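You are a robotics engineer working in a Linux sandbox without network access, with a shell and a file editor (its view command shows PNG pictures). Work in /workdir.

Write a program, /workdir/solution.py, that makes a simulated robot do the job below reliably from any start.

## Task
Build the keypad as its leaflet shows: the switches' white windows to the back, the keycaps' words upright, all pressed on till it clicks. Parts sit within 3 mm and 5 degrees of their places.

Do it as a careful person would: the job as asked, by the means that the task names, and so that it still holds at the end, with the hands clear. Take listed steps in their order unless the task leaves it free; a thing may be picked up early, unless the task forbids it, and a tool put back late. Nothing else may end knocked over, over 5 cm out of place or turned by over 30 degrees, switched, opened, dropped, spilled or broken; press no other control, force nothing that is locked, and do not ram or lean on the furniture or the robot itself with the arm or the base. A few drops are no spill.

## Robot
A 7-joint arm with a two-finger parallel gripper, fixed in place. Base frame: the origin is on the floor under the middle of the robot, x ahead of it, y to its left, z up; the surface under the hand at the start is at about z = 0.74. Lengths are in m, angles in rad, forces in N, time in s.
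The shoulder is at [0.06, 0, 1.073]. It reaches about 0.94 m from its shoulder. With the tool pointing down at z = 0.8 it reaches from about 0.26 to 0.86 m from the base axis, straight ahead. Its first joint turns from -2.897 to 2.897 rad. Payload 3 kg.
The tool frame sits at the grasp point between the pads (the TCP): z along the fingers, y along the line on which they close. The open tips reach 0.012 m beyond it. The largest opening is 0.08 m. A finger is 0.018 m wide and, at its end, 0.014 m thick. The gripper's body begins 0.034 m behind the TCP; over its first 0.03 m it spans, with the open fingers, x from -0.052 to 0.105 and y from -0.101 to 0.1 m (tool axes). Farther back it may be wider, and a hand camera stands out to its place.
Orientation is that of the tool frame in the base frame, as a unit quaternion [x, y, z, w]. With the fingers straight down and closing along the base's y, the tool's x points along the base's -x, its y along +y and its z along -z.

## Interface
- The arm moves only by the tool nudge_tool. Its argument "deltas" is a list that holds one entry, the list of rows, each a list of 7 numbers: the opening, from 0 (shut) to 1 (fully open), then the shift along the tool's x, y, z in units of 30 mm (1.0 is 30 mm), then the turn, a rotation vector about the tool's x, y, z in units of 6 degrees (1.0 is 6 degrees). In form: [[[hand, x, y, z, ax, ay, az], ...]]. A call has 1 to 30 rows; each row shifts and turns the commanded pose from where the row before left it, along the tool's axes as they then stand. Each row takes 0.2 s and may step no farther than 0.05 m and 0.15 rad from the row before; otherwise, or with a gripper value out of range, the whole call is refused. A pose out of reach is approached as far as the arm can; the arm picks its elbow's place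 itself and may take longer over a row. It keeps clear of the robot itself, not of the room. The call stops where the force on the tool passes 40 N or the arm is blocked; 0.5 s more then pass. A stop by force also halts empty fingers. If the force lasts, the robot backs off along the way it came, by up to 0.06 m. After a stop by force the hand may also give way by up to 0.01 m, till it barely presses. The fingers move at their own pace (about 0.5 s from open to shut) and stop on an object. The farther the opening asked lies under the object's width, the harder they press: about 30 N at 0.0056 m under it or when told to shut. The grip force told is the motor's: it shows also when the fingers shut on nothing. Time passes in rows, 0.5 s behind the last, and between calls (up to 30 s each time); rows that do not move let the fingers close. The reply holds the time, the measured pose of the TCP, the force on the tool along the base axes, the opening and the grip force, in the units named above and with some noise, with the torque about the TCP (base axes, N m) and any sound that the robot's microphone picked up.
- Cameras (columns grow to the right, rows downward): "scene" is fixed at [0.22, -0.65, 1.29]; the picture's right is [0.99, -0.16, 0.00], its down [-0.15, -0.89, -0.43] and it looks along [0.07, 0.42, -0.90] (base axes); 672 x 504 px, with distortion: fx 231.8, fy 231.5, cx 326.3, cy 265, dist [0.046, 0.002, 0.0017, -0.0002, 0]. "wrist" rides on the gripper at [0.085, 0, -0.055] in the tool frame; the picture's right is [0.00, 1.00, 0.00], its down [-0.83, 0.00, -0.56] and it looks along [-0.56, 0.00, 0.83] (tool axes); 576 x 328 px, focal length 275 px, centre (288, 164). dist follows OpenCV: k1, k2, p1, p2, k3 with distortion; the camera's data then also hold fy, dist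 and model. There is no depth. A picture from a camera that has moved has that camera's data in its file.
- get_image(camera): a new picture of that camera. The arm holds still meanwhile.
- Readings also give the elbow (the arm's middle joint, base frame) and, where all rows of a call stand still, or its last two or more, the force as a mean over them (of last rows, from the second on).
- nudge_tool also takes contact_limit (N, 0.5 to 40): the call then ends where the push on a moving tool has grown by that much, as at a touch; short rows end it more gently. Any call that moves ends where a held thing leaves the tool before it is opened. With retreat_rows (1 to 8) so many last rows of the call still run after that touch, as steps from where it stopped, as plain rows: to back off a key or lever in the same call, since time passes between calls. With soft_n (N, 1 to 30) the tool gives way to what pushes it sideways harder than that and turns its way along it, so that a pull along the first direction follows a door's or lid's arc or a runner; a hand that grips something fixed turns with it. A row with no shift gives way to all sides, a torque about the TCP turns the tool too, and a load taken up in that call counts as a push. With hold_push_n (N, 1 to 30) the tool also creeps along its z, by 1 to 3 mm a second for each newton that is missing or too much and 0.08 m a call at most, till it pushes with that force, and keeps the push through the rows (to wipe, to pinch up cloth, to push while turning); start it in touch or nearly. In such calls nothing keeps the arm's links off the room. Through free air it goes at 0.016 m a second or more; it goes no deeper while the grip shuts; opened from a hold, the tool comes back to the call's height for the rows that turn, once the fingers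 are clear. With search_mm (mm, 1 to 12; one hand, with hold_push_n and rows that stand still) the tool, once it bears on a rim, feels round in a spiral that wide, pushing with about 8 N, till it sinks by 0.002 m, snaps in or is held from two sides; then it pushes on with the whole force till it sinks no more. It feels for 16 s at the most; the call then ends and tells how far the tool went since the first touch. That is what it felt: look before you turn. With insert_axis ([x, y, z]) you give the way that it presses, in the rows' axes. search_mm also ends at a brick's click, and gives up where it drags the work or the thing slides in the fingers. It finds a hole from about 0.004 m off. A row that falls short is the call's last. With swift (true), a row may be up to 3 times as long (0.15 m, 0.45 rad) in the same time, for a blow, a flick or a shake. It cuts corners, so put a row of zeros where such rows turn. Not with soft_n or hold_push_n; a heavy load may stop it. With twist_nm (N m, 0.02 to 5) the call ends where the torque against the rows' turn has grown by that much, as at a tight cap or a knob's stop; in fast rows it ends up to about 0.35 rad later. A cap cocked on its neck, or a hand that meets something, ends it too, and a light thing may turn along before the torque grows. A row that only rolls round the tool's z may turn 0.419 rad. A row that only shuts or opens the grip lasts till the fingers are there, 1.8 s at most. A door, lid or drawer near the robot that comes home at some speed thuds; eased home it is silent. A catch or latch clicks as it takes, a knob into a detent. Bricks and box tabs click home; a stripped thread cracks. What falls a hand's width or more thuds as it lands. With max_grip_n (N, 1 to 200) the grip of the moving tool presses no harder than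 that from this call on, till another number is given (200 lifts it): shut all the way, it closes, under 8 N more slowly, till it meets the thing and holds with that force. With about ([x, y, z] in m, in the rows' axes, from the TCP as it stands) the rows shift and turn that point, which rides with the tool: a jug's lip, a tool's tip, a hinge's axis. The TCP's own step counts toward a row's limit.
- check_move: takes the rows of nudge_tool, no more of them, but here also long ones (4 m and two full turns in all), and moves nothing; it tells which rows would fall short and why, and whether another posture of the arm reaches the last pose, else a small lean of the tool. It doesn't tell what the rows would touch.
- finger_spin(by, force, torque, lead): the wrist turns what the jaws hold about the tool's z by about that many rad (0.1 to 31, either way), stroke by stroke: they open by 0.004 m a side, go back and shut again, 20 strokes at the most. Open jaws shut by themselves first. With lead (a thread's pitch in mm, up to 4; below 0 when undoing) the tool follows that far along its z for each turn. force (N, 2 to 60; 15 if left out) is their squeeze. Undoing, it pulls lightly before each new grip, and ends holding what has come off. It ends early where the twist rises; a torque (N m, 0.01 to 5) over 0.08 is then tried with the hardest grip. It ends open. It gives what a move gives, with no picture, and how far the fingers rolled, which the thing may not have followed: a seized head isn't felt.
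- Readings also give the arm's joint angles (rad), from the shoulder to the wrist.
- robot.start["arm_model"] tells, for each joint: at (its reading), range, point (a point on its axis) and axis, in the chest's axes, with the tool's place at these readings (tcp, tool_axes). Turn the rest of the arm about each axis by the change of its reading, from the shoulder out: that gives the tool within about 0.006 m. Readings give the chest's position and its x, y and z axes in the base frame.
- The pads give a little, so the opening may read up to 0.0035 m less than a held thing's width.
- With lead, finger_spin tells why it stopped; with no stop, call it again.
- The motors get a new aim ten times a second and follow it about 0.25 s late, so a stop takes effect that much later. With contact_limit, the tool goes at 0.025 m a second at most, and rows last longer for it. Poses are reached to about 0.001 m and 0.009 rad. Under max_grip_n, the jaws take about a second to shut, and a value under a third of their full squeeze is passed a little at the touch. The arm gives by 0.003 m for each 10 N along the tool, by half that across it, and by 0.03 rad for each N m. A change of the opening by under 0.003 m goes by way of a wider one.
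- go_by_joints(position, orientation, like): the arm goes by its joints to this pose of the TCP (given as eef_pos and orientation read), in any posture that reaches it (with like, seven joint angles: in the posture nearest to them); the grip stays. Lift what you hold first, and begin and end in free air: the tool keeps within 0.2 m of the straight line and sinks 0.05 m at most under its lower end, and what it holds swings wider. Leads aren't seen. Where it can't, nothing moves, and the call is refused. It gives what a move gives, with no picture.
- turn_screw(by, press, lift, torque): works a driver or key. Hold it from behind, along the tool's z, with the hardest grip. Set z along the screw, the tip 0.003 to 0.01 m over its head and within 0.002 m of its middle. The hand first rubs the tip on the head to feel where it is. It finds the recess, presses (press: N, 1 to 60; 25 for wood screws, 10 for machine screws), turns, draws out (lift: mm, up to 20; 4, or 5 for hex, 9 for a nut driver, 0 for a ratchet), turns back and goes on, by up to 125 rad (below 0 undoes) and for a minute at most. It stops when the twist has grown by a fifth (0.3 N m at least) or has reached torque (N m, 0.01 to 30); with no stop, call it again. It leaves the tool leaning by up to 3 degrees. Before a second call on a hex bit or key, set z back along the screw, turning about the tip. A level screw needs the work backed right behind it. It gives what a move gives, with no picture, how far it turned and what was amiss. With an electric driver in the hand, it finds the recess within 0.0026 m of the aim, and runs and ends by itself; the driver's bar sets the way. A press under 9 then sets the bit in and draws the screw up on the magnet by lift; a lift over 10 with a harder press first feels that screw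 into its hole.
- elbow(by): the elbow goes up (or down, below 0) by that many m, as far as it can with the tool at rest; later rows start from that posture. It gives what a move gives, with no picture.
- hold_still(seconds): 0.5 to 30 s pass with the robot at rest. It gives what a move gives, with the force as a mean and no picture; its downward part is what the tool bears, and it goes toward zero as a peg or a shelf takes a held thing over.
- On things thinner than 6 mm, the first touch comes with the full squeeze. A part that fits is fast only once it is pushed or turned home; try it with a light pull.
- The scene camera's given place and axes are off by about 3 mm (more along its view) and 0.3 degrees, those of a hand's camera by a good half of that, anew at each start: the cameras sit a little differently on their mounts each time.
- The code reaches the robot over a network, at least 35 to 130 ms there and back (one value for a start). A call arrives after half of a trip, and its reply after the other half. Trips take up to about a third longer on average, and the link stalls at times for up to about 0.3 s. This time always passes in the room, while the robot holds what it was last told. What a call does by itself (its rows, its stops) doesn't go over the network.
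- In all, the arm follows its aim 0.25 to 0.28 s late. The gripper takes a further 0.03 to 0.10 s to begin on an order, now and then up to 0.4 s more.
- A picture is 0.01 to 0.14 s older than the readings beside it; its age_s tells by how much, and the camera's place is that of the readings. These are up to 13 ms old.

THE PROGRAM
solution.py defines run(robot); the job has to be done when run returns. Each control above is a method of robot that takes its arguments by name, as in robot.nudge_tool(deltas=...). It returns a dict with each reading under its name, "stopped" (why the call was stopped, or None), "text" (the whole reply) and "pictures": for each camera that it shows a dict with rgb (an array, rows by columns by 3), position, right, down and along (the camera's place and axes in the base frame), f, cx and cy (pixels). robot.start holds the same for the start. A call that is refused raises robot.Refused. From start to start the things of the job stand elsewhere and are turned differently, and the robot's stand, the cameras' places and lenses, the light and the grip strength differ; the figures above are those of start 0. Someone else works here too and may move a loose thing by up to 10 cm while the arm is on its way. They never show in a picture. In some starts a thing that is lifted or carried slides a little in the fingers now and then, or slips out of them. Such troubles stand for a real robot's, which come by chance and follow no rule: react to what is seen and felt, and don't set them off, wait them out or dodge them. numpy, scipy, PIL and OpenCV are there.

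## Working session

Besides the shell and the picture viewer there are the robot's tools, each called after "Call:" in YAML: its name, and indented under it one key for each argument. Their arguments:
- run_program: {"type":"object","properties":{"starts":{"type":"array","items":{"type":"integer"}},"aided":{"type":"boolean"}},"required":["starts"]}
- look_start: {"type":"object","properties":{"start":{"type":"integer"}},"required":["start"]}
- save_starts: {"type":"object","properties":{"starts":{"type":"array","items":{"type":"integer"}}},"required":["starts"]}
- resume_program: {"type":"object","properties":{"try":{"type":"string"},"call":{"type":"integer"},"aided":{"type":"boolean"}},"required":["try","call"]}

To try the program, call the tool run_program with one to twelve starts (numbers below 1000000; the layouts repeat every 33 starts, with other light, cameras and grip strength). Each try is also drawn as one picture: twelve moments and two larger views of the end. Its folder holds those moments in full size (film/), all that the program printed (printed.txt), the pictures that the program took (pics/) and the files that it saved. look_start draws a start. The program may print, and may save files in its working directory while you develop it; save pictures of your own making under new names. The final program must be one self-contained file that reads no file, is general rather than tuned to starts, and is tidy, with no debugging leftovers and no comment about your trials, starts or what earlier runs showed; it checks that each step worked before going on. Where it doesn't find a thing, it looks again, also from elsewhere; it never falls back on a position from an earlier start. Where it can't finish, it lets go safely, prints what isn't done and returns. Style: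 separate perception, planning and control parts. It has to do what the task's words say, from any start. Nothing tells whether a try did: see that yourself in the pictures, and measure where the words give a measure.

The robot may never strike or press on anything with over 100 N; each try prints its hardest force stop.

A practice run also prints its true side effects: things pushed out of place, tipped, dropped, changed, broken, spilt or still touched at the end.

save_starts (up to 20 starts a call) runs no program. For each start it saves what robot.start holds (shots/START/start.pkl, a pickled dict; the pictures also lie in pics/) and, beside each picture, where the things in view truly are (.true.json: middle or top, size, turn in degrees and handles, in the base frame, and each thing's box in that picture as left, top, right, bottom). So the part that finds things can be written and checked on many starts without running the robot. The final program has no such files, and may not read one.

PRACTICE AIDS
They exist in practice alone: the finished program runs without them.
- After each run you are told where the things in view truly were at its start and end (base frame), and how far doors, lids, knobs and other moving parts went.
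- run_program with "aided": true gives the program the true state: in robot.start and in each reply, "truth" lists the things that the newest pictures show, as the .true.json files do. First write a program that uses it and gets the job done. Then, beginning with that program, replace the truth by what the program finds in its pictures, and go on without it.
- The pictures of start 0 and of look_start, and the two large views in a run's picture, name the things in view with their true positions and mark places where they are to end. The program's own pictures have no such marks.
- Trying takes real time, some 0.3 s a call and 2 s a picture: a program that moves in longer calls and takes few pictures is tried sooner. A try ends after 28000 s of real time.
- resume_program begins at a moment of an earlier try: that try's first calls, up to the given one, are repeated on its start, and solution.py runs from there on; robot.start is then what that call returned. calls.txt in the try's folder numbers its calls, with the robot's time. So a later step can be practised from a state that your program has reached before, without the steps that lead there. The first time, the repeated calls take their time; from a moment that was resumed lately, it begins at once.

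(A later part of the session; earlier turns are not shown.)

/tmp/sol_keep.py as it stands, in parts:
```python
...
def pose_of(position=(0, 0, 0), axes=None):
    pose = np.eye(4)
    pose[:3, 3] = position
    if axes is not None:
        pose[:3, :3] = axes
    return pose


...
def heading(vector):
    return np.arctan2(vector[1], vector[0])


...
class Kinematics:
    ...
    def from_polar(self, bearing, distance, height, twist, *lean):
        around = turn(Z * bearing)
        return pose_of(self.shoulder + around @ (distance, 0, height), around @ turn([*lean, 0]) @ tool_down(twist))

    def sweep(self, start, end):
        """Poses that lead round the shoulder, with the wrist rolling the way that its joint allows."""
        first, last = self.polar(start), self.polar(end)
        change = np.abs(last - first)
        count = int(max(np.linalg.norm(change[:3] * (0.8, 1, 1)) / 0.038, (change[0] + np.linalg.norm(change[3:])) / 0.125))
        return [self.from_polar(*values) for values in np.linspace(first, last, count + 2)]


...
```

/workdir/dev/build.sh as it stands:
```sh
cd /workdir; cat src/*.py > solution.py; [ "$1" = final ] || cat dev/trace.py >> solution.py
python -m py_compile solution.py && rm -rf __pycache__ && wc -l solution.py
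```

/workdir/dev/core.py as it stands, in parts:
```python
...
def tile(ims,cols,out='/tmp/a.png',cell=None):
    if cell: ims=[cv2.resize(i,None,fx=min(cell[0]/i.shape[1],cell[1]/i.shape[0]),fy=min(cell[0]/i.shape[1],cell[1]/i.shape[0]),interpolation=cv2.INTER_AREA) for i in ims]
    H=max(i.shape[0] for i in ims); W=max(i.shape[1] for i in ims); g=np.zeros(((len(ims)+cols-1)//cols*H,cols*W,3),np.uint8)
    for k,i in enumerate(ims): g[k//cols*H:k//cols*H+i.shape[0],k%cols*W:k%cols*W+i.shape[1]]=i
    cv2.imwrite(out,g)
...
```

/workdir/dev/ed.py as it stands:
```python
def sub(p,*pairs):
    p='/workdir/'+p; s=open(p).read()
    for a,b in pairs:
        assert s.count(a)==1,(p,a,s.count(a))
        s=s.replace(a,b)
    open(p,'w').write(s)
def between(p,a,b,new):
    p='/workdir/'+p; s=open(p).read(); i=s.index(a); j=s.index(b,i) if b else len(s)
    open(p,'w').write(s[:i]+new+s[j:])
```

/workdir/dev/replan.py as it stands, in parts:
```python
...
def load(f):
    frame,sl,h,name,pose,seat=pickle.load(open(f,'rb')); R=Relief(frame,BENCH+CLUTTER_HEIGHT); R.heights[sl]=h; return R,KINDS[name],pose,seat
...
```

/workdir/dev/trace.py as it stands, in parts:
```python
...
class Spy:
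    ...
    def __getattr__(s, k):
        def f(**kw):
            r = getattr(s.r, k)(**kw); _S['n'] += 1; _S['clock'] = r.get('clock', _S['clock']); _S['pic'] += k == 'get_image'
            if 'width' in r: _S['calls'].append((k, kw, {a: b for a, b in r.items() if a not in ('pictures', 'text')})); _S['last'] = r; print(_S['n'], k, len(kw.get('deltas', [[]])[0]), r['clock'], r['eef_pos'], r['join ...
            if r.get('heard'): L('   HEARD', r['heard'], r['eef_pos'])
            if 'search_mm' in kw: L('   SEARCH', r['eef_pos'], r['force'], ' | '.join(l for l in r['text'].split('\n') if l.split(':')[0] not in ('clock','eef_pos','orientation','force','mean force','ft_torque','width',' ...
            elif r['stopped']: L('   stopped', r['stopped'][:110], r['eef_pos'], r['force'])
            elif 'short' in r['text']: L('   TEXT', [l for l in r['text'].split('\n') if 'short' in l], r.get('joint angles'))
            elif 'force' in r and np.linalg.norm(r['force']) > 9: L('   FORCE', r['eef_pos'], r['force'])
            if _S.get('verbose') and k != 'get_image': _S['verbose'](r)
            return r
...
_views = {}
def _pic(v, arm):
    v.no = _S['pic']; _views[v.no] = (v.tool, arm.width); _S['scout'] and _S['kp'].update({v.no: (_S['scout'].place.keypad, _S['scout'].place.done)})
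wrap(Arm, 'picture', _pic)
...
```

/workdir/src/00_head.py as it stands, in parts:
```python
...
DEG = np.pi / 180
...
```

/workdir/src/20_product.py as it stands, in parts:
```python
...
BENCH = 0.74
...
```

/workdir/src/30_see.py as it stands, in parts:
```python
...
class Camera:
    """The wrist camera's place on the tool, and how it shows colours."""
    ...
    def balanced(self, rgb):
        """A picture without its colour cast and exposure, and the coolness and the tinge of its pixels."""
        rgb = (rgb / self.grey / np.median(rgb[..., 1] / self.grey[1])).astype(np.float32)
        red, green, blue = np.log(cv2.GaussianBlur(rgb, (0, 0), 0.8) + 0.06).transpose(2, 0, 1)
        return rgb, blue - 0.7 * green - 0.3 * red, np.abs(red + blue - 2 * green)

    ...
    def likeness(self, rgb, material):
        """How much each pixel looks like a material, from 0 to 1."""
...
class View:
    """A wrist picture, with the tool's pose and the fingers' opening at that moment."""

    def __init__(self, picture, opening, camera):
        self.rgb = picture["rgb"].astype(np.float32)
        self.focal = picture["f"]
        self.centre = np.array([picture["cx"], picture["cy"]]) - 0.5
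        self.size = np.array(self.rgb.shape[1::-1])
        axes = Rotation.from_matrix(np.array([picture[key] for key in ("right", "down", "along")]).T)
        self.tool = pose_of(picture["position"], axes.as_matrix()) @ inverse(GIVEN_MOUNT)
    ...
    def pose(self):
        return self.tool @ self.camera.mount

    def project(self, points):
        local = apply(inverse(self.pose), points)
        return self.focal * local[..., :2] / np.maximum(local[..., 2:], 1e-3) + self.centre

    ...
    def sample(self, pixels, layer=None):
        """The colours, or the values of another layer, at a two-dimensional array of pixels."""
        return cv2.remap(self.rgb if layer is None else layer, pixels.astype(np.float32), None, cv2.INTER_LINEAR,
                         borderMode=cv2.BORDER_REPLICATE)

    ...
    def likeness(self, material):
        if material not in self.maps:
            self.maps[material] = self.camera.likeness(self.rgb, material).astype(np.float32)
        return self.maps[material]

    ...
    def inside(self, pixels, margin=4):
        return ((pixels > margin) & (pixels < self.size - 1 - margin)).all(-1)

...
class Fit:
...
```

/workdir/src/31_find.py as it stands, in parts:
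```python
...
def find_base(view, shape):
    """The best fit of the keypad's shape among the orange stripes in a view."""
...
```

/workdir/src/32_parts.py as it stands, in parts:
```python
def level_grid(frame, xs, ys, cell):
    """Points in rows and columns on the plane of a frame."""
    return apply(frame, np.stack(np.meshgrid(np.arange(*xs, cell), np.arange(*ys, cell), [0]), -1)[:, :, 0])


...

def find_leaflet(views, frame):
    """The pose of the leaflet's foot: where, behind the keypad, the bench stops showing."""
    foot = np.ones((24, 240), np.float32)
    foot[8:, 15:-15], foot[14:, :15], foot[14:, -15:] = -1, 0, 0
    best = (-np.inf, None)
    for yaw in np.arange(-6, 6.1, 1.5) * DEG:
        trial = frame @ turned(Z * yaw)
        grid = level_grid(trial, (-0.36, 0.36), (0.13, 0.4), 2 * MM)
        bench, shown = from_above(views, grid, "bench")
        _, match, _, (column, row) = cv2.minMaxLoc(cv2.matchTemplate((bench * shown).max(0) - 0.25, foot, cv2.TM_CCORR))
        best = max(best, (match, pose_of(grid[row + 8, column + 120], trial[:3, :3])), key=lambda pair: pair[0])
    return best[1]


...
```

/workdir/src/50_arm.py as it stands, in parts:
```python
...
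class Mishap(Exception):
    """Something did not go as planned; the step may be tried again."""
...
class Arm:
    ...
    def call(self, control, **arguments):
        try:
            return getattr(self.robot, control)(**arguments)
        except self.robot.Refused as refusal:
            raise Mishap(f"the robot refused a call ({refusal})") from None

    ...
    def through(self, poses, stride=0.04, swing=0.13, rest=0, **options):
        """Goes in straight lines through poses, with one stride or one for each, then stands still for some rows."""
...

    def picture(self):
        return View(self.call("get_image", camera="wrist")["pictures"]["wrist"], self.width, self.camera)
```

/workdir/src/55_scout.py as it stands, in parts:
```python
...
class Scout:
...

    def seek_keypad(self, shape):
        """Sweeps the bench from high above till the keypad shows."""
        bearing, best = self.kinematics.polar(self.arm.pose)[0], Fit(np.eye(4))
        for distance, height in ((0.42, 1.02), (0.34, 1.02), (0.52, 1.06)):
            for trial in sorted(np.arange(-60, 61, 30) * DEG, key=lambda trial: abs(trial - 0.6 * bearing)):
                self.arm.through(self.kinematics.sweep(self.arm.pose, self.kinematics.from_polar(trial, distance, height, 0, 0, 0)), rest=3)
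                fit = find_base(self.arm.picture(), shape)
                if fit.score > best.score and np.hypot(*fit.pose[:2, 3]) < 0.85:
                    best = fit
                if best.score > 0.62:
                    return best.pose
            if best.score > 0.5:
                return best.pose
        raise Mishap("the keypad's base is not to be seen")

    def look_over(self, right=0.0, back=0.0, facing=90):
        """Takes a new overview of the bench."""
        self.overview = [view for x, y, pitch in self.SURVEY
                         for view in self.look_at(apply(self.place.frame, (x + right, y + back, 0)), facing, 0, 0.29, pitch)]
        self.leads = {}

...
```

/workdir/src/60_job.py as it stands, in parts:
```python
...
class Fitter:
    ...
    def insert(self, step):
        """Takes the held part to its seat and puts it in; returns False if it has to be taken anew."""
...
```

```bash
cd /workdir && cat > /tmp/sc.py <<'E'
import pickle, json, numpy as np, glob, os
for s in list(range(37))+[66]:
    st=pickle.load(open(f'shots/{s}/start.pkl','rb'))
    p=st['pictures']['scene']; pos=np.array(p['position']); al=np.array(p['along'])
    hit=pos+al*(0.74-pos[2])/al[2]
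    t=json.load(open(glob.glob(f'shots/{s}/pics/*scene.true.json')[0]))
    things=t if isinstance(t,list) else t.get('things',t)
    b=[x for x in things if 'base' in x['name']]
    e=st['eef_pos']; ch=st['chest position']
    bm=np.array(b[0]['middle']) if b else None
    f=lambda v: np.degrees(np.arctan2(v[1],v[0]-0.06))
    print(s,'cam',pos.round(2),'hit',hit[:2].round(2),'%.0f'%f(hit),'eef',np.round(e[:2],2),'%.0f'%f(e),'base',None if bm is None else (bm[:2].round(2),'%.0f'%f(bm)), p['rgb'].shape[:2], round(p['f']))
E
python /tmp/sc.py 2>&1 | head -45
```

```text
0 cam [ 0.22 -0.65  1.29] hit [ 0.26 -0.39] -63 eef [ 0.17 -0.38] -74 base None (504, 672) 232
1 cam [ 0.4  -0.65  1.45] hit [ 0.18 -0.46] -75 eef [ 0.48 -0.18] -23 base None (504, 672) 255
2 cam [ 0.4  -0.65  1.45] hit [ 0.01 -0.37] -97 eef [ 0.46 -0.12] -17 base None (504, 672) 245
3 cam [ 0.4  -0.65  1.45] hit [1.02 0.07] 4 eef [ 0.33 -0.32] -50 base None (504, 672) 260
4 cam [0.4  0.65 1.29] hit [0.5  0.26] 30 eef [0.47 0.12] 16 base None (504, 672) 285
5 cam [0.05 0.5  1.45] hit [0.36 0.15] 27 eef [0.38 0.04] 8 base None (504, 672) 290
6 cam [ 0.05 -0.5   1.45] hit [ 0.64 -0.14] -14 eef [0.39 0.29] 42 base None (504, 672) 310
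7 cam [ 0.4  -0.5   1.45] hit [0.93 1.03] 50 eef [0.12 0.48] 83 base None (504, 672) 322
8 cam [ 0.22 -0.5   1.45] hit [0.72 0.65] 44 eef [0.36 0.43] 55 base None (504, 672) 309
9 cam [ 0.05 -0.65  1.45] hit [1.13 0.35] 18 eef [0.45 0.22] 30 base None (504, 672) 294
10 cam [0.4  0.65 1.45] hit [0.69 0.19] 17 eef [0.39 0.33] 45 base None (504, 672) 296
11 cam [ 0.22 -0.65  1.45] hit [ 0.88 -0.2 ] -14 eef [ 0.48 -0.01] -1 base None (504, 672) 302
12 cam [ 0.22 -0.65  1.29] hit [0.59 0.13] 14 eef [ 0.4  -0.09] -15 base None (504, 672) 349
13 cam [ 0.4  -0.65  1.45] hit [0.26 0.01] 4 eef [0.37 0.13] 23 base None (504, 672) 340
14 cam [0.4  0.65 1.29] hit [0.33 0.37] 54 eef [0.25 0.39] 64 base None (504, 672) 284
15 cam [ 0.22 -0.65  1.45] hit [ 0.26 -0.22] -47 eef [ 0.42 -0.13] -20 base None (504, 672) 336
16 cam [ 0.05 -0.65  1.29] hit [ 0.77 -0.37] -28 eef [ 0.38 -0.31] -44 base None (504, 672) 343
17 cam [ 0.05 -0.5   1.45] hit [ 1.21 -0.35] -17 eef [ 0.49 -0.07] -10 base None (504, 672) 333
18 cam [ 0.4  -0.5   1.45] hit [0.58 0.49] 43 eef [0.25 0.33] 60 base None (504, 672) 274
19 cam [0.22 0.5  1.45] hit [0.2  0.05] 20 eef [0.42 0.09] 15 base None (504, 672) 304
20 cam [ 0.05 -0.5   1.45] hit [ 0.46 -0.  ] -1 eef [0.51 0.02] 3 base None (504, 672) 340
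21 cam [ 0.05 -0.65  1.45] hit [1.97 1.4 ] 36 eef [0.52 0.18] 21 base None (504, 672) 338
22 cam [ 0.4  -0.5   1.29] hit [ 0.35 -0.04] -7 eef [0.46 0.08] 11 base None (504, 672) 238
23 cam [ 0.22 -0.5   1.29] hit [0.63 0.3 ] 28 eef [ 0.39 -0.13] -21 base None (504, 672) 336
24 cam [ 0.05 -0.65  1.29] hit [ 0.2  -0.32] -67 eef [ 0.42 -0.1 ] -15 base None (504, 672) 226
25 cam [ 0.05 -0.5   1.45] hit [0.33 0.17] 32 eef [0.45 0.3 ] 38 base None (504, 672) 349
26 cam [ 0.05 -0.5   1.45] hit [1.24 2.7 ] 66 eef [0.4  0.37] 48 base None (504, 672) 292
27 cam [ 0.22 -0.65  1.45] hit [ 0.9  -0.26] -17 eef [ 0.5  -0.06] -7 base None (504, 672) 286
28 cam [ 0.4  -0.65  1.29] hit [ 0.44 -0.04] -7 eef [ 0.43 -0.23] -32 base None (504, 672) 335
29 cam [ 0.4  -0.5   1.29] hit [ 0.66 -0.24] -22 eef [ 0.4 -0.2] -31 base None (504, 672) 260
30 cam [0.22 0.5  1.29] hit [0.51 0.29] 33 eef [0.46 0.14] 20 base None (504, 672) 251
31 cam [0.4  0.5  1.45] hit [0.28 0.35] 58 eef [0.13 0.41] 80 base None (504, 672) 347
32 cam [ 0.05 -0.5   1.29] hit [ 0.57 -0.27] -28 eef [0.49 0.06] 8 base None (504, 672) 304
33 cam [ 0.05 -0.5   1.45] hit [ 0.33 -0.53] -63 eef [ 0.4  -0.38] -48 base None (504, 672) 262
34 cam [ 0.4  -0.65  1.29] hit [ 0.16 -0.38] -75 eef [ 0.25 -0.38] -64 base None (504, 672) 252
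35 cam [ 0.4  -0.65  1.29] hit [ 0.21 -0.41] -70 eef [ 0.23 -0.4 ] -67 base None (504, 672) 259
36 cam [ 0.4  -0.5   1.29] hit [0.82 0.06] 4 eef [0.4  0.26] 37 base None (504, 672) 320
66 cam [ 0.4  -0.65  1.29] hit [ 0.15 -0.38] -77 eef [ 0.01 -0.49] -95 base None (504, 672) 250
```

```bash
cd /workdir && python - <<'E'
import cv2, numpy as np
ims=[cv2.resize(cv2.imread(f'shots/{s}/pics/000_scene.png'),(224,168),interpolation=cv2.INTER_AREA) for s in range(35)]+[cv2.resize(cv2.imread('runs/053_start90/pics/000_scene.png'),(224,168),interpolation=cv2.INTER_AREA)]
for i,im in enumerate(ims): cv2.putText(im,str(i),(3,15),0,0.5,(0,255,255),1)
cv2.imwrite('/tmp/a.png',np.vstack([np.hstack(ims[r*6:r*6+6]) for r in range(6)]))
E
for d in runs/0[3-5]*_start*; do s=${d##*start}; r=$(grep -m1 "survey" $d/log.txt 2>/dev/null | sed 's/.*keypad \(\[[^]]*\]\) yaw \([-0-9.]*\).*/\1 \2/'); n=$(grep -m12 -c find_base $d/log.txt 2>/dev/null); [ -n "$r" ] && echo "$((s%33)) $r"; done | sort -n -u -k1,1 | tr '\n' ';'
```

```text
0 [ 286.7 -505.8  752. ] -134.7;1 [ 286.  -505.2  752. ] -135.2;2 [ 285.8 -505.8  752. ] -135.6;3 [559.9 -55.3 752. ] -90.2;4 [540.7 322.  752. ] -45.1;5 [575.9 357.2 752. ] -45.1;6 [ 660.4 -104.4  752. ] -90.2;7 [540.8 321.8 752. ] -45.0;8 [576.6 286.  752. ] -45.3;9 [ 609.9 -155.3  752. ] -90.1;10 [576.1 286.7 752. ] -45.5;11 [ 559.9 -254.7  752. ] -90.1;12 [ 559.9 -155.6  752. ] -90.3;13 [ 559.8 -205.4  752. ] -90.2;14 [470.7 392.7 752. ] -45.0;15 [ 560.3 -205.1  752. ] -90.1;16 [ 560.5 -205.2  752. ] -90.4;17 [ 609.9 -105.4  752. ] -89.9;18 [575.8 357.  752. ] -45.2;19 [559.6  95.4 752. ] -89.9;20 [ 559.9 -155.2  752. ] -90.0;21 [611.6 321.1 752. ] -45.5;22 [ 560.5 -205.6  752. ] -90.2;23 [ 559.7 -104.7  752. ] -90.1;24 [ 250.6 -540.7  752. ] -135.3;25 [560.5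 -54.7 752. ] -90.2;26 [540.7 321.6 752. ] -44.8;27 [ 559.3 -155.1  752. ] -90.0;28 [ 560.1 -154.7  752. ] -90.1;29 [ 560.5 -204.7  752. ] -90.2;30 [471.  392.3 752. ] -45.2;31 [505.2 356.7 752. ] -45.0;32 [ 559.9 -204.7  752. ] -90.4;
```

View /tmp/a.png

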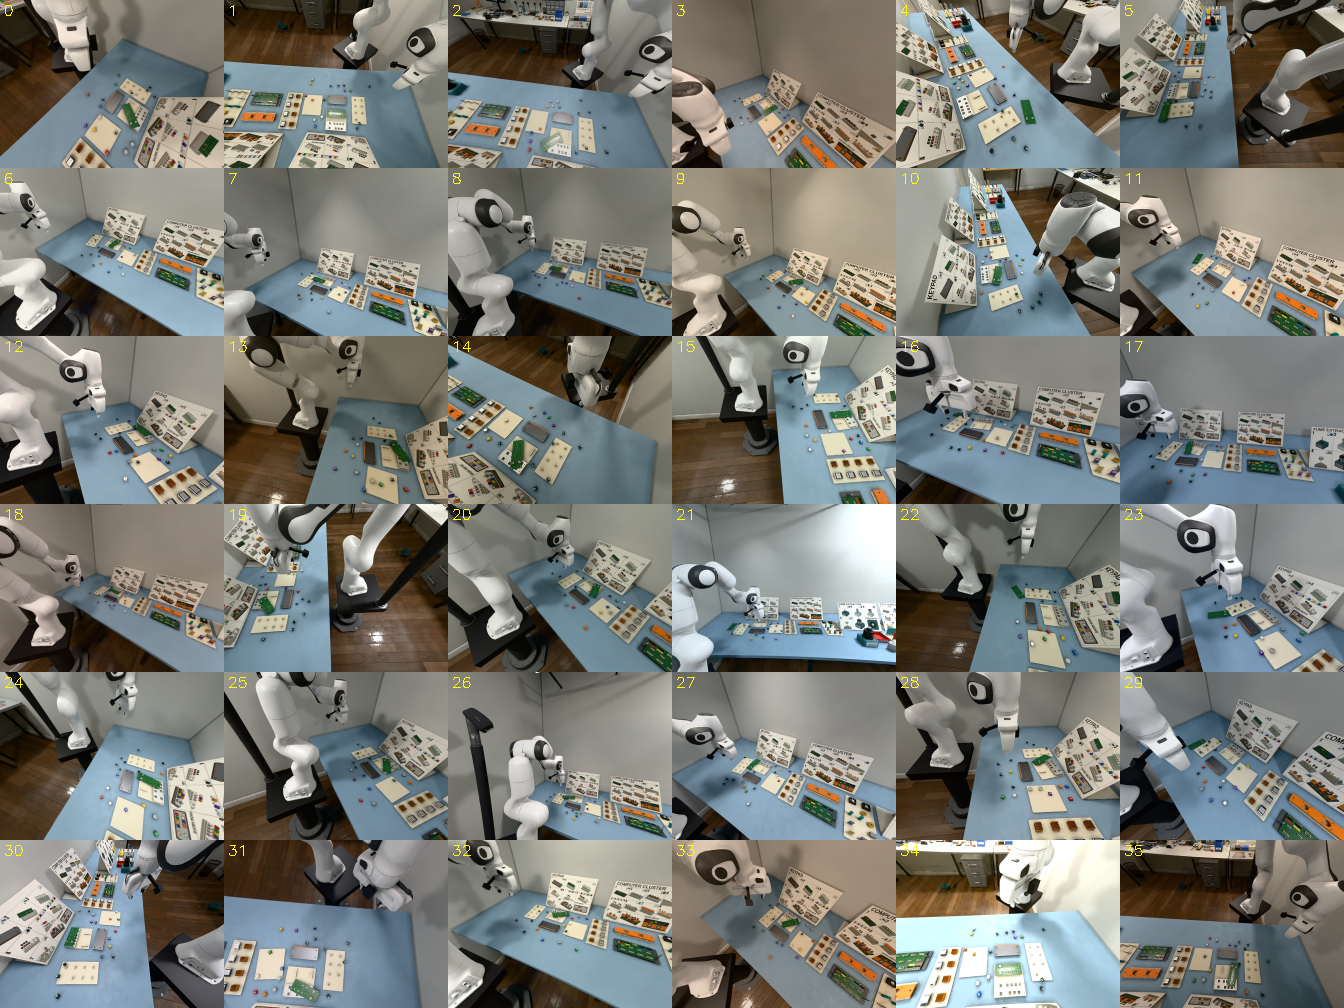

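```bash
cd /workdir && cat dev/core.py | head -40; cat > /tmp/sc.py <<'E'
import sys; sys.path.insert(0,'/workdir/dev')
from core import *
import pickle
B={0:(286.7,-505.8),1:(286,-505),2:(286,-505),3:(560,-55),4:(541,322),5:(576,357),6:(660,-104),7:(541,322),8:(577,286),9:(610,-155),10:(576,287),11:(560,-255),12:(560,-155),13:(560,-205),14:(471,393),15:(560,-205),16:(560,-205),17:(610,-105),18:(576,357),19:(560,95),20:(560,-155),21:(612,321),22:(560,-205),23:(560,-105),24:(251,-541),25:(560,-55),26:(541,322),27:(560,-155),28:(560,-155),29:(560,-205),30:(471,392),31:(505,357),32:(560,-205)}
out=[];ims=[]
for s in list(range(37))+[66]:
    st=pickle.load(open(f'/workdir/shots/{s}/start.pkl','rb'))
    v=View(st['pictures']['scene'],0.08,Camera()); sh=np.array([0.06,0,0])
    grid=level_grid(pose_of((0.06,0,BENCH)),(0,0.7),(-0.7,0.7),0.01)
    px=v.project(grid); cool=v.camera.balanced(v.rgb)[1]
    w=v.sample(px,v.likeness('bench'))*v.inside(px)*(np.linalg.norm((grid-sh)[...,:2],axis=2)<0.65)
    m=(w[...,None]*(grid-sh)).sum((0,1))
    b=heading(np.r_[B[s%33],0]/1e3-sh)/DEG
    out.append('%d: %.0f/%.0f(%d)'%(s,heading(m)/DEG-b,b,w.sum()))
    ims.append(np.uint8(w*255))
print(' | '.join(out))
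E
python /tmp/sc.py
```

```text
import glob,pickle,sys,time,os
for _f in sorted(glob.glob('/workdir/src/*.py')): exec(compile(open(_f).read(),_f,'exec'))
np.set_printoptions(suppress=True,linewidth=200,precision=2)
def draw(v,shape,pose,sc=4,pad=12,gamma=0.7,hiding=(),text=None):
    e=expected_edges(shape,pose,v,hiding)
    c=v.project(apply(pose,shape.corners)); lo=np.clip(c.min(0)-pad,0,[570,320]).astype(int); hi=np.clip(c.max(0)+pad,lo+4,[576,328]).astype(int)
    im=cv2.resize(((v.rgb[lo[1]:hi[1],lo[0]:hi[0],::-1]/255)**gamma*255).astype(np.uint8),None,fx=sc,fy=sc,interpolation=cv2.INTER_CUBIC)
    for p in (e.pixels-lo+.5)*sc-.5: cv2.circle(im,(int(p[0]*16),int(p[1]*16)),12,(0,0,255),-1,cv2.LINE_AA,4)
    if text: cv2.putText(im,text,(2,12),0,0.45,(255,0,255),1)
    return im
def tile(ims,cols,out='/tmp/a.png',cell=None):
    if cell: ims=[cv2.resize(i,None,fx=min(cell[0]/i.shape[1],cell[1]/i.shape[0]),fy=min(cell[0]/i.shape[1],cell[1]/i.shape[0]),interpolation=cv2.INTER_AREA) for i in ims]
    H=max(i.shape[0] for i in ims); W=max(i.shape[1] for i in ims); g=np.zeros(((len(ims)+cols-1)//cols*H,cols*W,3),np.uint8)
    for k,i in enumerate(ims): g[k//cols*H:k//cols*H+i.shape[0],k%cols*W:k%cols*W+i.shape[1]]=i
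    cv2.imwrite(out,g)
def fmt(p): return '%s yaw %.1f tilt %.1f'%(p[:3,3]*1e3,heading(p[:3,0])/DEG,tilt_of(p)/DEG)
def look_pose(target,dist,yaw,pitch):
    R=tool_down(yaw*DEG)@turn(Y*(pitch-55.8)*DEG)
    return pose_of(np.array(target)-R@(CAMERA_AXIS*dist+GIVEN_MOUNT[:3,3]),R)

0: 40/-66(1292) | 1: 39/-66(925) | 2: 38/-66(2037) | 3: 6/-6(0) | 4: 2/34(888) | 5: 8/35(1939) | 6: 13/-10(1967) | 7: 8/34(2344) | 8: 8/29(2466) | 9: -21/-16(7) | 10: 5/29(2029) | 11: 44/-27(617) | 12: 26/-17(2407) | 13: -20/-22(0) | 14: -5/44(209) | 15: 16/-22(2002) | 16: 12/-22(3249) | 17: 4/-11(2437) | 18: 7/35(1034) | 19: -6/11(2847) | 20: 19/-17(3009) | 21: -1/30(2446) | 22: 22/-22(3063) | 23: 30/-12(2939) | 24: 34/-71(2387) | 25: 14/-6(3324) | 26: -2/34(1752) | 27: 20/-17(3693) | 28: 11/-17(1493) | 29: 6/-22(3024) | 30: -9/44(2457) | 31: -1/39(2883) | 32: 27/-22(2463) | 33: -12/-66(4) | 34: 46/-66(1088) | 35: 38/-66(1849) | 36: 37/-6(677) | 66: 37/-66(2427)
```

```bash
cd /workdir && python - <<'E'
s=open('/tmp/sc.py').read()
a=s.index("    grid=level_grid"); b=s.index("    m=(w")
s=s[:a]+'''    grid=level_grid(pose_of((0.06,0,BENCH)),(-0.7,0.7),(-0.7,0.7),0.01)
    px=v.project(grid); red,_,blue=np.log(v.rgb+20).transpose(2,0,1)
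    near=v.inside(px)&(np.linalg.norm((grid-sh)[...,:2],axis=2)<0.62)
    cool=v.sample(px,blue-red)
    lo,hi=np.median(cool[near&(cool<np.percentile(cool[near],90)-0.15)]),np.percentile(cool[near],90)
    w=near&(cool>hi-0.12)
'''+s[b:]+'''
tile([np.dstack([i]*3) for i in ims],10)
'''
open('/tmp/sc.py','w').write(s)
E
python /tmp/sc.py
```

```text
0: 18/-66(3192) | 1: 15/-66(3010) | 2: 19/-66(3193) | 3: 10/-6(2352) | 4: 9/34(2776) | 5: 8/35(2362) | 6: 10/-10(2745) | 7: 13/34(2868) | 8: 7/29(2649) | 9: 17/-16(2956) | 10: 7/29(2207) | 11: 23/-27(3235) | 12: 21/-17(3093) | 13: 18/-22(3220) | 14: -0/44(2825) | 15: 13/-22(3010) | 16: 11/-22(3033) | 17: 4/-11(2159) | 18: 10/35(2655) | 19: -9/11(3223) | 20: 16/-17(3359) | 21: -0/30(2180) | 22: 18/-22(3255) | 23: 29/-12(2657) | 24: 19/-71(3074) | 25: 12/-6(3142) | 26: -4/34(1755) | 27: 19/-17(3587) | 28: 6/-17(2738) | 29: 5/-22(2443) | 30: -7/44(2309) | 31: 9/39(3045) | 32: 19/-22(3499) | 33: 18/-66(3162) | 34: 35/-66(2456) | 35: 19/-66(3121) | 36: 27/-6(2784) | 66: 20/-66(3179)
```

View /tmp/a.png

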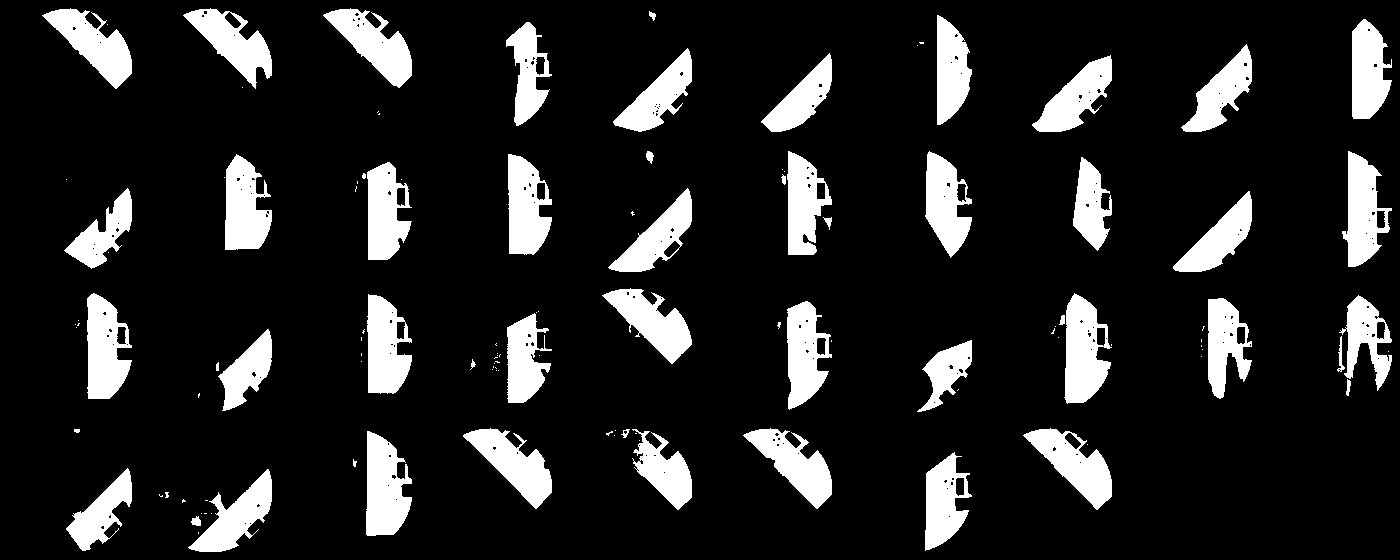

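```bash
cd /workdir && python - <<'E'
import sys; sys.path.insert(0,'dev')
from ed import *
sub('src/32_parts.py',('''def find_leaflet(views, frame):''','''def bench_bearing(view, shoulder):
    """The direction from the shoulder to the middle of the blue bench before it, as a view of the room shows it."""
    grid = level_grid(pose_of(shoulder + BENCH * Z), (-0.62, 0.62), (-0.62, 0.62), 0.01)
    red, _, blue = np.log(view.rgb + 20).transpose(2, 0, 1)
    near = view.inside(view.project(grid)) & (np.linalg.norm((grid - shoulder)[..., :2], axis=2) < 0.62)
    blueness = view.sample(view.project(grid), blue - red)[near]
    return heading((grid[near] - shoulder)[blueness > np.percentile(blueness, 90) - 0.12].sum(0))


def find_leaflet(views, frame):'''))
between('src/55_scout.py','    def seek_keypad(self, shape):','    def look_over(','''    def seek_keypad(self, shape):
        """Looks down on the bench from high above till the keypad shows; goes gently, as there may be walls."""
        middle, best = bench_bearing(self.arm.picture("scene"), self.kinematics.shoulder), Fit(np.eye(4))
        for distance, height in ((0.42, 1.02), (0.34, 1.02), (0.52, 1.06)):
            for bearing in middle + np.array([0, -20, 20, -40]) * DEG:
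                target = self.kinematics.from_polar(bearing, distance, height, 0, 0, 0)
                self.arm.through(self.kinematics.sweep(self.arm.pose, target), rest=3, contact_limit=6)
                fit = find_base(self.arm.picture(), shape)
                if fit.score > best.score and np.hypot(*fit.pose[:2, 3]) < 0.85:
                    best = fit
                if best.score > 0.62:
                    return best.pose
            if best.score > 0.5:
                return best.pose
        raise Mishap("the keypad's base is not to be seen")

''')
sub('src/50_arm.py',('''    def picture(self):
        return View(self.call("get_image", camera="wrist")["pictures"]["wrist"], self.width, self.camera)''','''    def picture(self, camera="wrist"):
        return View(self.call("get_image", camera=camera)["pictures"][camera], self.width, self.camera)'''))
sub('src/30_see.py',('"""A wrist picture, with the tool\'s pose and the fingers\' opening at that moment."""','"""A picture, with the tool\'s pose and the fingers\' opening at that moment if it is from the wrist."""'))
sub('dev/trace.py',('def _pic(v, arm):','def _pic(v, arm, *a):'))
E
cat dev/ed.py; grep -n "def seek_keypad" -A16 src/55_scout.py | tail -5; cat src/20_product.py | sed -n 1,125p
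```

```text
def sub(p,*pairs):
    p='/workdir/'+p; s=open(p).read()
    for a,b in pairs:
        assert s.count(a)==1,(p,a,s.count(a))
        s=s.replace(a,b)
    open(p,'w').write(s)
def between(p,a,b,new):
    p='/workdir/'+p; s=open(p).read(); i=s.index(a); j=s.index(b,i) if b else len(s)
    open(p,'w').write(s[:i]+new+s[j:])
49-            if best.score > 0.5:
50-                return best.pose
51-        raise Mishap("the keypad's base is not to be seen")
52-
53-    def look_over(self, right=0.0, back=0.0, facing=90):

# ======================================================================================
# The product and the hand
# ======================================================================================

STUDS = [(-69, -19), (-69, 19), (69, -23), (69, 23)]
SHAFTS = [(46, 16), (46, -16)]
# A finger does not fit between the two rows. So the keys go on in zigzag from the left, each held
# by its right half, where the other row is still empty.
KEYS = {"red": (-54, -16), "white": (-43, 16), "green": (-32, -16), "purple": (-21, 16),
        "yellow": (-10, -16), "orange": (1, 16), "blue": (12, -16)}

BENCH = 0.74
BASE_HEIGHT, TRAY_HEIGHT, RAIL_HEIGHT = 12 * MM, 6 * MM, 12 * MM
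CLUTTER_HEIGHT, LOW_CLUTTER = 26 * MM, 10 * MM       # a safe guess and a bold one at the height of unknown things
BASE = Shape([Solid("base", rounded(162.5, 70.3, 5.7), 0), Solid("stripe", square(136, 4.1, (0, -33.1)), 0.2)]
             + [Solid("brass", circle(7, at, 12), 0, 8) for at in STUDS]
             + [Solid("stud", circle(4, at, 12), 8, 15.6) for at in STUDS]
             + [Solid("stud", circle(4, at, 12), 15.6, 19.5, circle(1.9, at, 12)) for at in STUDS], 1.5)
BOARD = Shape([Solid("green", square(150, 58), -1.6, 0), Solid("socket", square(7.5, 9, (-71, 0)), -4.8, -1.6)]
              + [Solid("bare", circle(4.4, at, 12), 0) for at in STUDS]
              + [Solid("bare", circle(4.8, at, 12), 0) for at in KEYS.values()]
              + [Solid("gold", circle(2.2, np.add(at, pad), 8), 0)
                 for at in KEYS.values() for pad in ((-3.8, 3.8), (2.5, 5.0))]
              + [Solid("encoder", square(12, at=at), 0, 5.5) for at in SHAFTS]
              + [Solid("shaft", circle(6, at, 12), 5.5, 19) for at in SHAFTS], 1.5)
PLATE = Shape([Solid("steel", square(150, 58), 0), Solid("feet", square(130, 40), -5, -4)]
              + [Solid("hole", circle(4.4, at, 12), 0.02) for at in STUDS]
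              + [Solid("hole", square(14, at=at), 0.02) for at in [*KEYS.values(), *SHAFTS]], 1.5)
BOARD_WEIGHT, PLATE_WEIGHT = 0.41, 0.28               # in N
SOCKET_END = np.array([-75, 0, -1.6]) * MM            # the board's edge under which its socket stands out
SWITCH = Shape([Solid("black", circle(3.8, count=8), -9.25, -5.95),
                Solid("black", square(13.7), -5.95, -0.95),
                Solid("black", square(15.6), -0.95, 1.55),
                Solid("black", square(15.6), 1.55, 5.5, square(12.1)),
                Solid("teal", square(7.2, 6.6), 5.5, 5.7),
                Solid("teal", square(4, 1.3), 5.7, 9.25), Solid("teal", square(1.3, 4), 5.7, 9.25),
                Solid("white", square(8.1, 3.2, (0, 5)), 4.5, 5.65)], 0.8)
CAP = Shape([Solid("side", square(18), -5.5, -1), Solid("side", square(18), -1, 5.5, square(13.8)),
             Solid("top", square(13.8), 5.5)], 0.8)
KNOB = Shape([Solid("knurl", circle(20.2, count=24), -7.9, 7), Solid("end", circle(18, count=24), -8, -7.9),
              Solid("knurl", circle(20.2, count=24), 7, 8, circle(18, count=24)), Solid("end", circle(18, count=24), 8)], 0.8)
WORDS = dict(zip(KEYS, ("ERASE", "COPY", "WRITE", "TEST", "CHECK", "HALT", "EJECT")))
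DARK_WORDS = ("COPY", "HALT", "CHECK")
WORD_LENGTH, CAP_TOP, KNOB_END = 11.3 * MM, 5.5 * MM, 8 * MM


class Hold:
    """Two opposite faces of a part by which the pads can take it (given in mm).

    The pads close along the y of its frame. With levels for the fingertips and places along its x,
    the best first, it serves to mount the part; without them, only to move or right it.
    """

    def __init__(self, width, length, low, high, tips=(), places=(0,), yaw=0.0, at=(0, 0), deepest=-np.inf):
        self.frame = pose_of(np.r_[at, 0] * MM, turn(Z * yaw * DEG))
        self.width, self.length, self.deepest = width * MM, length * MM, deepest * MM
        self.tips, self.places = np.array(tips) * MM, np.array(places) * MM
        self.middle = Z * (low + high) / 2 * MM
        self.face = np.array([(u, 0, z) for u in np.arange(0.5 - length / 2, length / 2)
                              for z in np.arange(low + 0.25, high, 0.5)]) * MM - self.middle


@dataclass(eq=False)
class Kind:
    """A sort of part: how it looks, how it may lie, how it is held and how it goes in."""
    name: str
    shape: Shape
    looks: dict                       # its materials, each with the likeness that it shows and a weight
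    holds: list
    radius: float
    folds: int                        # in how many turns about its z its outline is the same
    entry: float                      # how far above its seat it meets the rim, stud or shaft
    rests: dict                       # tilts in degrees at which it may be set down, and their costs
    word: str = ""
    double: "Kind" = None             # another part that can be mistaken for it

    @property
    def small(self):
        return self.radius < 0.02

    @cached_property
    def envelope(self):
        """A shape that holds it however it is turned."""
        reach = 1.5 * self.radius / MM
        return Shape([Solid("air", circle(2 * reach), -reach, reach)], 20)

    @property
    def crown(self):
        """The point on which to press it."""
        return np.array([0 if self.small else 29 * MM, 0, self.shape.corners[:, 2].max() if self.small else 0])


BOARD_KIND = Kind("board", BOARD, {"green": ("green", 1), "encoder": ("not green", 2), "shaft": ("not green", 2)},
                  [Hold(58, 130, -1.6, 0, tips=(-3.2, -2.6, -2), places=(0, -12, 12, -24, 24, -36, 36))]
                  + [Hold(6, 3, 7, 19, yaw=yaw, at=at, deepest=6.5) for at in SHAFTS for yaw in range(0, 180, 30)],
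                  radius=60 * MM, folds=2, entry=11.5 * MM, rests={0: 0})
PLATE_KIND = Kind("plate", PLATE, {"steel": ("steel", 1), "hole": ("not steel", 1)},
                  [Hold(58, 130, -2, 0, tips=(-3.2, -2.6, -2), places=(0, -12, 12, -24, 24, -36, 36))],
                  radius=60 * MM, folds=2, entry=9.5 * MM, rests={0: 0})
SWITCH_KIND = Kind("switch", SWITCH, {"black": ("black", 1), "teal": ("teal", 2), "white": ("window", 2)},
                   [Hold(15.6, 15, -1, 1.5, tips=[-0.2], places=[7.7]), Hold(15.6, 15, -1, 1.5, yaw=90)],
                   radius=10 * MM, folds=4, entry=5 * MM, rests={0: 0, 33.5: 3, 42: 3.5, 78: 8, 90: 8.5, 118: 11})
TOPPLING = {0: 0, 12: 0.8, 24: 1.6, 36: 2.5, 42: 3, 90: 9, 108: 9.5, 120: 10.5}
KNOB_KIND = Kind("knob", KNOB, {"end": ("white", 1), "knurl": ("white", 1)},
                 [Hold(20.2, 3, -8, 7, tips=(3, 4), yaw=yaw) for yaw in range(0, 180, 30)],
                 radius=11 * MM, folds=24, entry=9.3 * MM, rests=TOPPLING)
CAP_KINDS = {colour: Kind(colour + " keycap", CAP, {"side": (colour, 1), "top": (colour, 1)},
                          [Hold(18, 18, -5.5, -1, tips=(-4, -3.4, -2.8), places=[8.3]), Hold(18, 18, -5.5, -1, yaw=90)],
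                          radius=10 * MM, folds=4, entry=2.5 * MM, rests=TOPPLING, word=word,
                          double=KNOB_KIND if colour == "white" else None)
             for colour, word in WORDS.items()}


class Step:
    """A part and its seat in the keypad's frame (given in mm)."""

    def __init__(self, name, kind, at, height, yaw=0.0):
        self.name, self.kind = name, kind
        self.seat = pose_of(np.r_[at, height] * MM, turn(Z * yaw * DEG))


STEPS = ([Step("board", BOARD_KIND, (0, 0), 9.6), Step("plate", PLATE_KIND, (0, 0), 14.3)]
         + [Step(f"switch for the {colour} key", SWITCH_KIND, at, 15.25) for colour, at in KEYS.items()]
         + [Step(f"{colour} keycap", CAP_KINDS[colour], at, 27.15) for colour, at in KEYS.items()]
```

```bash
cd /workdir && grep -E "seen|grasp|picked|WEIGHT|let go|stopped|MISHAP" runs/053_start96/log.txt | head -50 | cut -c1-170; cat dev/v.py dev/rv.py
```

```text
[  34   66s p17]   seen board [16, 17] [596.8 541.  759.6] yaw 139.3 tilt 1.5 edge 0.76 ov 0.81  belief 2.57
[  34   66s p17]   grasp rest 0 hold 10 r 0.776 twist 1 lean 1 pitch 0 askew 0 open 7.0 tip [ 0. 10.]
[  40   83s p18]   picked w 4.7 off [-0.29  0.   -0.49]
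[  41   93s p18]   WEIGHT 0.64
[  43  102s p18]    stopped stopped in row 8: the force on the tool changed by as much as was asked; the commanded pose now lies on the ro [0.1785, 0.4297, 0.7692] [-0.2,
[  46  112s p18]   let go [178.8 428.  776. ] yaw 45.0 tilt 179.7 F [-0.9  0.2 -1.4]
[  53  127s p20]   seen board [19, 20] [159.  472.5 747.7] yaw -45.5 tilt 1.8 edge 0.75 ov 0.73  belief 2.49
[  53  127s p20]   grasp rest 0 hold 4 r 0.473 twist 152 lean 2 pitch 0 askew 0 open 7.0 tip [0. 7.]
[  63  151s p21]   picked w 7.5 off [ 0.01  0.   -0.44]
[  64  162s p21]   WEIGHT 0.70
[  66  169s p21]    stopped stopped in row 7: the force on the tool changed by as much as was asked; the commanded pose now lies on the ro [0.3911, 0.2182, 0.7668] [-0.4,
[  67  170s p21]    stopped stopped in row 3: the force on the tool changed by as much as was asked; the commanded pose now lies on the ro [0.3923, 0.2181, 0.7667] [1.1, 
[  69  178s p21]   let go [391.5 218.6 772.6] yaw 45.0 tilt 179.7 F [-0.8  0.5  0.4]
[  76  193s p23]   seen board [22, 23] [348.7 239.4 748. ] yaw -44.9 tilt 1.3 edge 0.77 ov 0.76  belief 2.58
[  76  193s p23]   grasp rest 0 hold 4 r 0.398 twist 192 lean 1 pitch 0 askew 0 open 7.0 tip [0. 7.]
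[  84  216s p24]   picked w 7.8 off [-0.14  0.   -0.46]
[  85  226s p24]   WEIGHT 0.75
[  88  238s p24]    stopped stopped in row 5: the force on the tool changed by as much as was asked; the commanded pose now lies on the ro [0.273, 0.4627, 0.7716] [0.7, 0
[  89  239s p24]    stopped stopped in row 5: the force on the tool changed by as much as was asked; the commanded pose now lies on the ro [0.2742, 0.4623, 0.7713] [0.4, 
[  91  247s p24]   let go [273.3 461.8 777.1] yaw -135.4 tilt 179.7 F [-0.5 -0.1 -0.3]
[  97  257s p26]   seen board [25, 26] [319.7 440.7 752. ] yaw 133.5 tilt 18.8 edge 0.73 ov 0.90  belief 2.42
[  97  257s p26]   grasp rest 0 hold 10 r 0.544 twist 160 lean 1 pitch 18 askew 0 open 7.0 tip [-0.93 10.15]
[ 104  278s p27]   picked w 4.6 off [-0.14  0.    0.2 ]
[ 105  288s p27]   WEIGHT 0.78
[ 108  299s p27]    stopped stopped in row 8: the force on the tool changed by as much as was asked; the commanded pose now lies on the ro [0.2342, 0.3141, 0.7698] [-0.9,
[ 110  307s p27]   let go [234.1 314.2 775.2] yaw -135.4 tilt 162.3 F [ 0.7  0.2 -0.7]
[ 116  317s p29]   seen board [28, 29] [211.8 356.4 747.6] yaw -45.1 tilt 1.6 edge 0.75 ov 0.68  belief 2.50
[ 116  317s p29]   grasp rest 0 hold 5 r 0.388 twist 195 lean 2 pitch 0 askew 0 open 7.0 tip [0. 7.]
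[ 126  342s p30]   picked w 8.0 off [0.46 0.   0.41]
[ 127  353s p30]   WEIGHT 0.66
[ 130  363s p30]    stopped stopped in row 5: the force on the tool changed by as much as was asked; the commanded pose now lies on the ro [0.2631, 0.4721, 0.7716] [-0.1,
[ 131  364s p30]    stopped stopped in row 4: the force on the tool changed by as much as was asked; the commanded pose now lies on the ro [0.2632, 0.4721, 0.7716] [-0.1,
[ 133  372s p30]   let go [264.3 472.5 777.8] yaw -104.8 tilt 179.7 F [ 0.5 -0.5 -0.8]
[ 139  381s p32]   seen board [31, 32] [312.6 456.6 751.5] yaw 134.8 tilt 16.6 edge 0.74 ov 0.89  belief 2.45
[ 139  381s p32]   grasp rest 0 hold 4 r 0.525 twist 159 lean 2 pitch 18 askew 0 open 7.0 tip [-0.93 10.15]
[ 147  403s p33]   picked w 4.8 off [-0.17  0.    0.03]
[ 148  414s p33]   WEIGHT 0.67
[ 151  425s p33]    stopped stopped in row 7: the force on the tool changed by as much as was asked; the commanded pose now lies on the ro [0.141, 0.4531, 0.7709] [-0.5, 
[ 152  426s p33]    stopped stopped in row 4: the force on the tool changed by as much as was asked; the commanded pose now lies on the ro [0.1404, 0.4547, 0.7703] [0.3, 
[ 154  434s p33]   let go [140.1 454.  776.3] yaw -134.9 tilt 161.9 F [ 0.  -0.3 -0.9]
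[ 161  446s p35]   seen board [34, 35] [ 95.2 473.1 747.8] yaw -44.7 tilt 1.6 edge 0.73 ov 0.70  belief 2.38
[ 161  446s p35]   grasp MOUNTS hold 0 r 0.490 twist 47 lean 2 pitch 0 askew 0 open 7.0 tip [-24.   -3.2]
[ 165  460s p36]    stopped stopped in row 12: the force on the tool changed by as much as was asked; the commanded pose now lies on the r [0.0773, 0.4891, 0.7573] [0.2, 
[ 166  462s p36]    stopped stopped in row 3: the force on the tool changed by as much as was asked; the commanded pose now lies on the ro [0.0788, 0.4897, 0.7574] [0.3, 
[ 166  462s p36] MISHAP the fingers met something beside the board [0.0788, 0.4897, 0.7574] w 0.065 q [1.264, 0.508, 0.215, 2.356, -0.405, 0.333, -0.525]
[ 188  505s p46]   seen board [45, 46] [ 95.3 473.1 747.8] yaw -44.8 tilt 1.6 edge 0.74 ov 0.92  belief 2.45
[ 188  505s p46]   grasp rest 0 hold 4 r 0.459 twist 145 lean 2 pitch 0 askew 0 open 7.0 tip [0. 7.]
[ 197  523s p47]   picked w 7.6 off [ 0.57  0.   -0.08]
[ 198  534s p47]   WEIGHT 0.70
[ 202  550s p47]   let go [392.5 217.7 773. ] yaw 44.9 tilt 179.8 F [ 0.1 -0.1 -0.6]
import sys; sys.path.insert(0,'/workdir/dev')
from rv import *
ims=[]
for a in sys.argv[2:]:
    pat,ns=a.split(':'); R=Run(pat)
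    for n in ns.split(','):
        im=np.ascontiguousarray(((R[int(n)].rgb[::-1,::-1,::-1]/255)**.8*255).astype(np.uint8)); cv2.putText(im,pat[-2:]+':'+n,(3,14),0,.5,(0,0,255)); ims.append(im)
tile(ims,int(sys.argv[1]))
from core import *
import json
class Run:
    def __init__(s,pat):
        s.dir=sorted(glob.glob('/workdir/runs/'+pat+'*'))[-1]; s.st=pickle.load(open(s.dir+'/state.pkl','rb'))
        s.files=[f for f in sorted(glob.glob(s.dir+'/pics/*_wrist.png'),key=lambda f:int(os.path.basename(f).split('_')[0]))][1:]
        s.cam=Camera(); s.cam.mount=s.st['mount']; s.cam.grey=s.st['grey']; s.cam.cream=s.st.get('cream',-.115)
        import re; k=int(re.search(r'p(\d+)\]   refind',open(s.dir+'/log.txt').read())[1]); s.cam.note_blur([s[n] for n in range(max(k-4,1),k+1)])
    def __getitem__(s,n):
        f=s.files[n-1]; tool,w=s.st['views'][n]; j=json.load(open(f[:-4]+'.json')); P=tool@GIVEN_MOUNT
        v=View(dict(rgb=cv2.imread(f)[...,::-1],f=j['f'],cx=j['cx'],cy=j['cy'],position=P[:3,3],right=P[:3,0],down=P[:3,1],along=P[:3,2]),w,s.cam); v.no=n; v.j=j; return v
def bgr(v): return v.rgb[...,::-1].astype(np.uint8)
```

```bash
cd /workdir && sed -i "s/_S\['pic'\] += k == 'get_image'/_S['pic'] += kw.get('camera') == 'wrist'/; s/    v.no = _S\['pic'\]; _views/    if a: return\n    v.no = _S['pic']; _views/" dev/trace.py && cd dev && python v.py 3 053_start96:16,17,19,20,25,26,34,35,83 053_start97:16,19,43
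```

```text
(no output)
```

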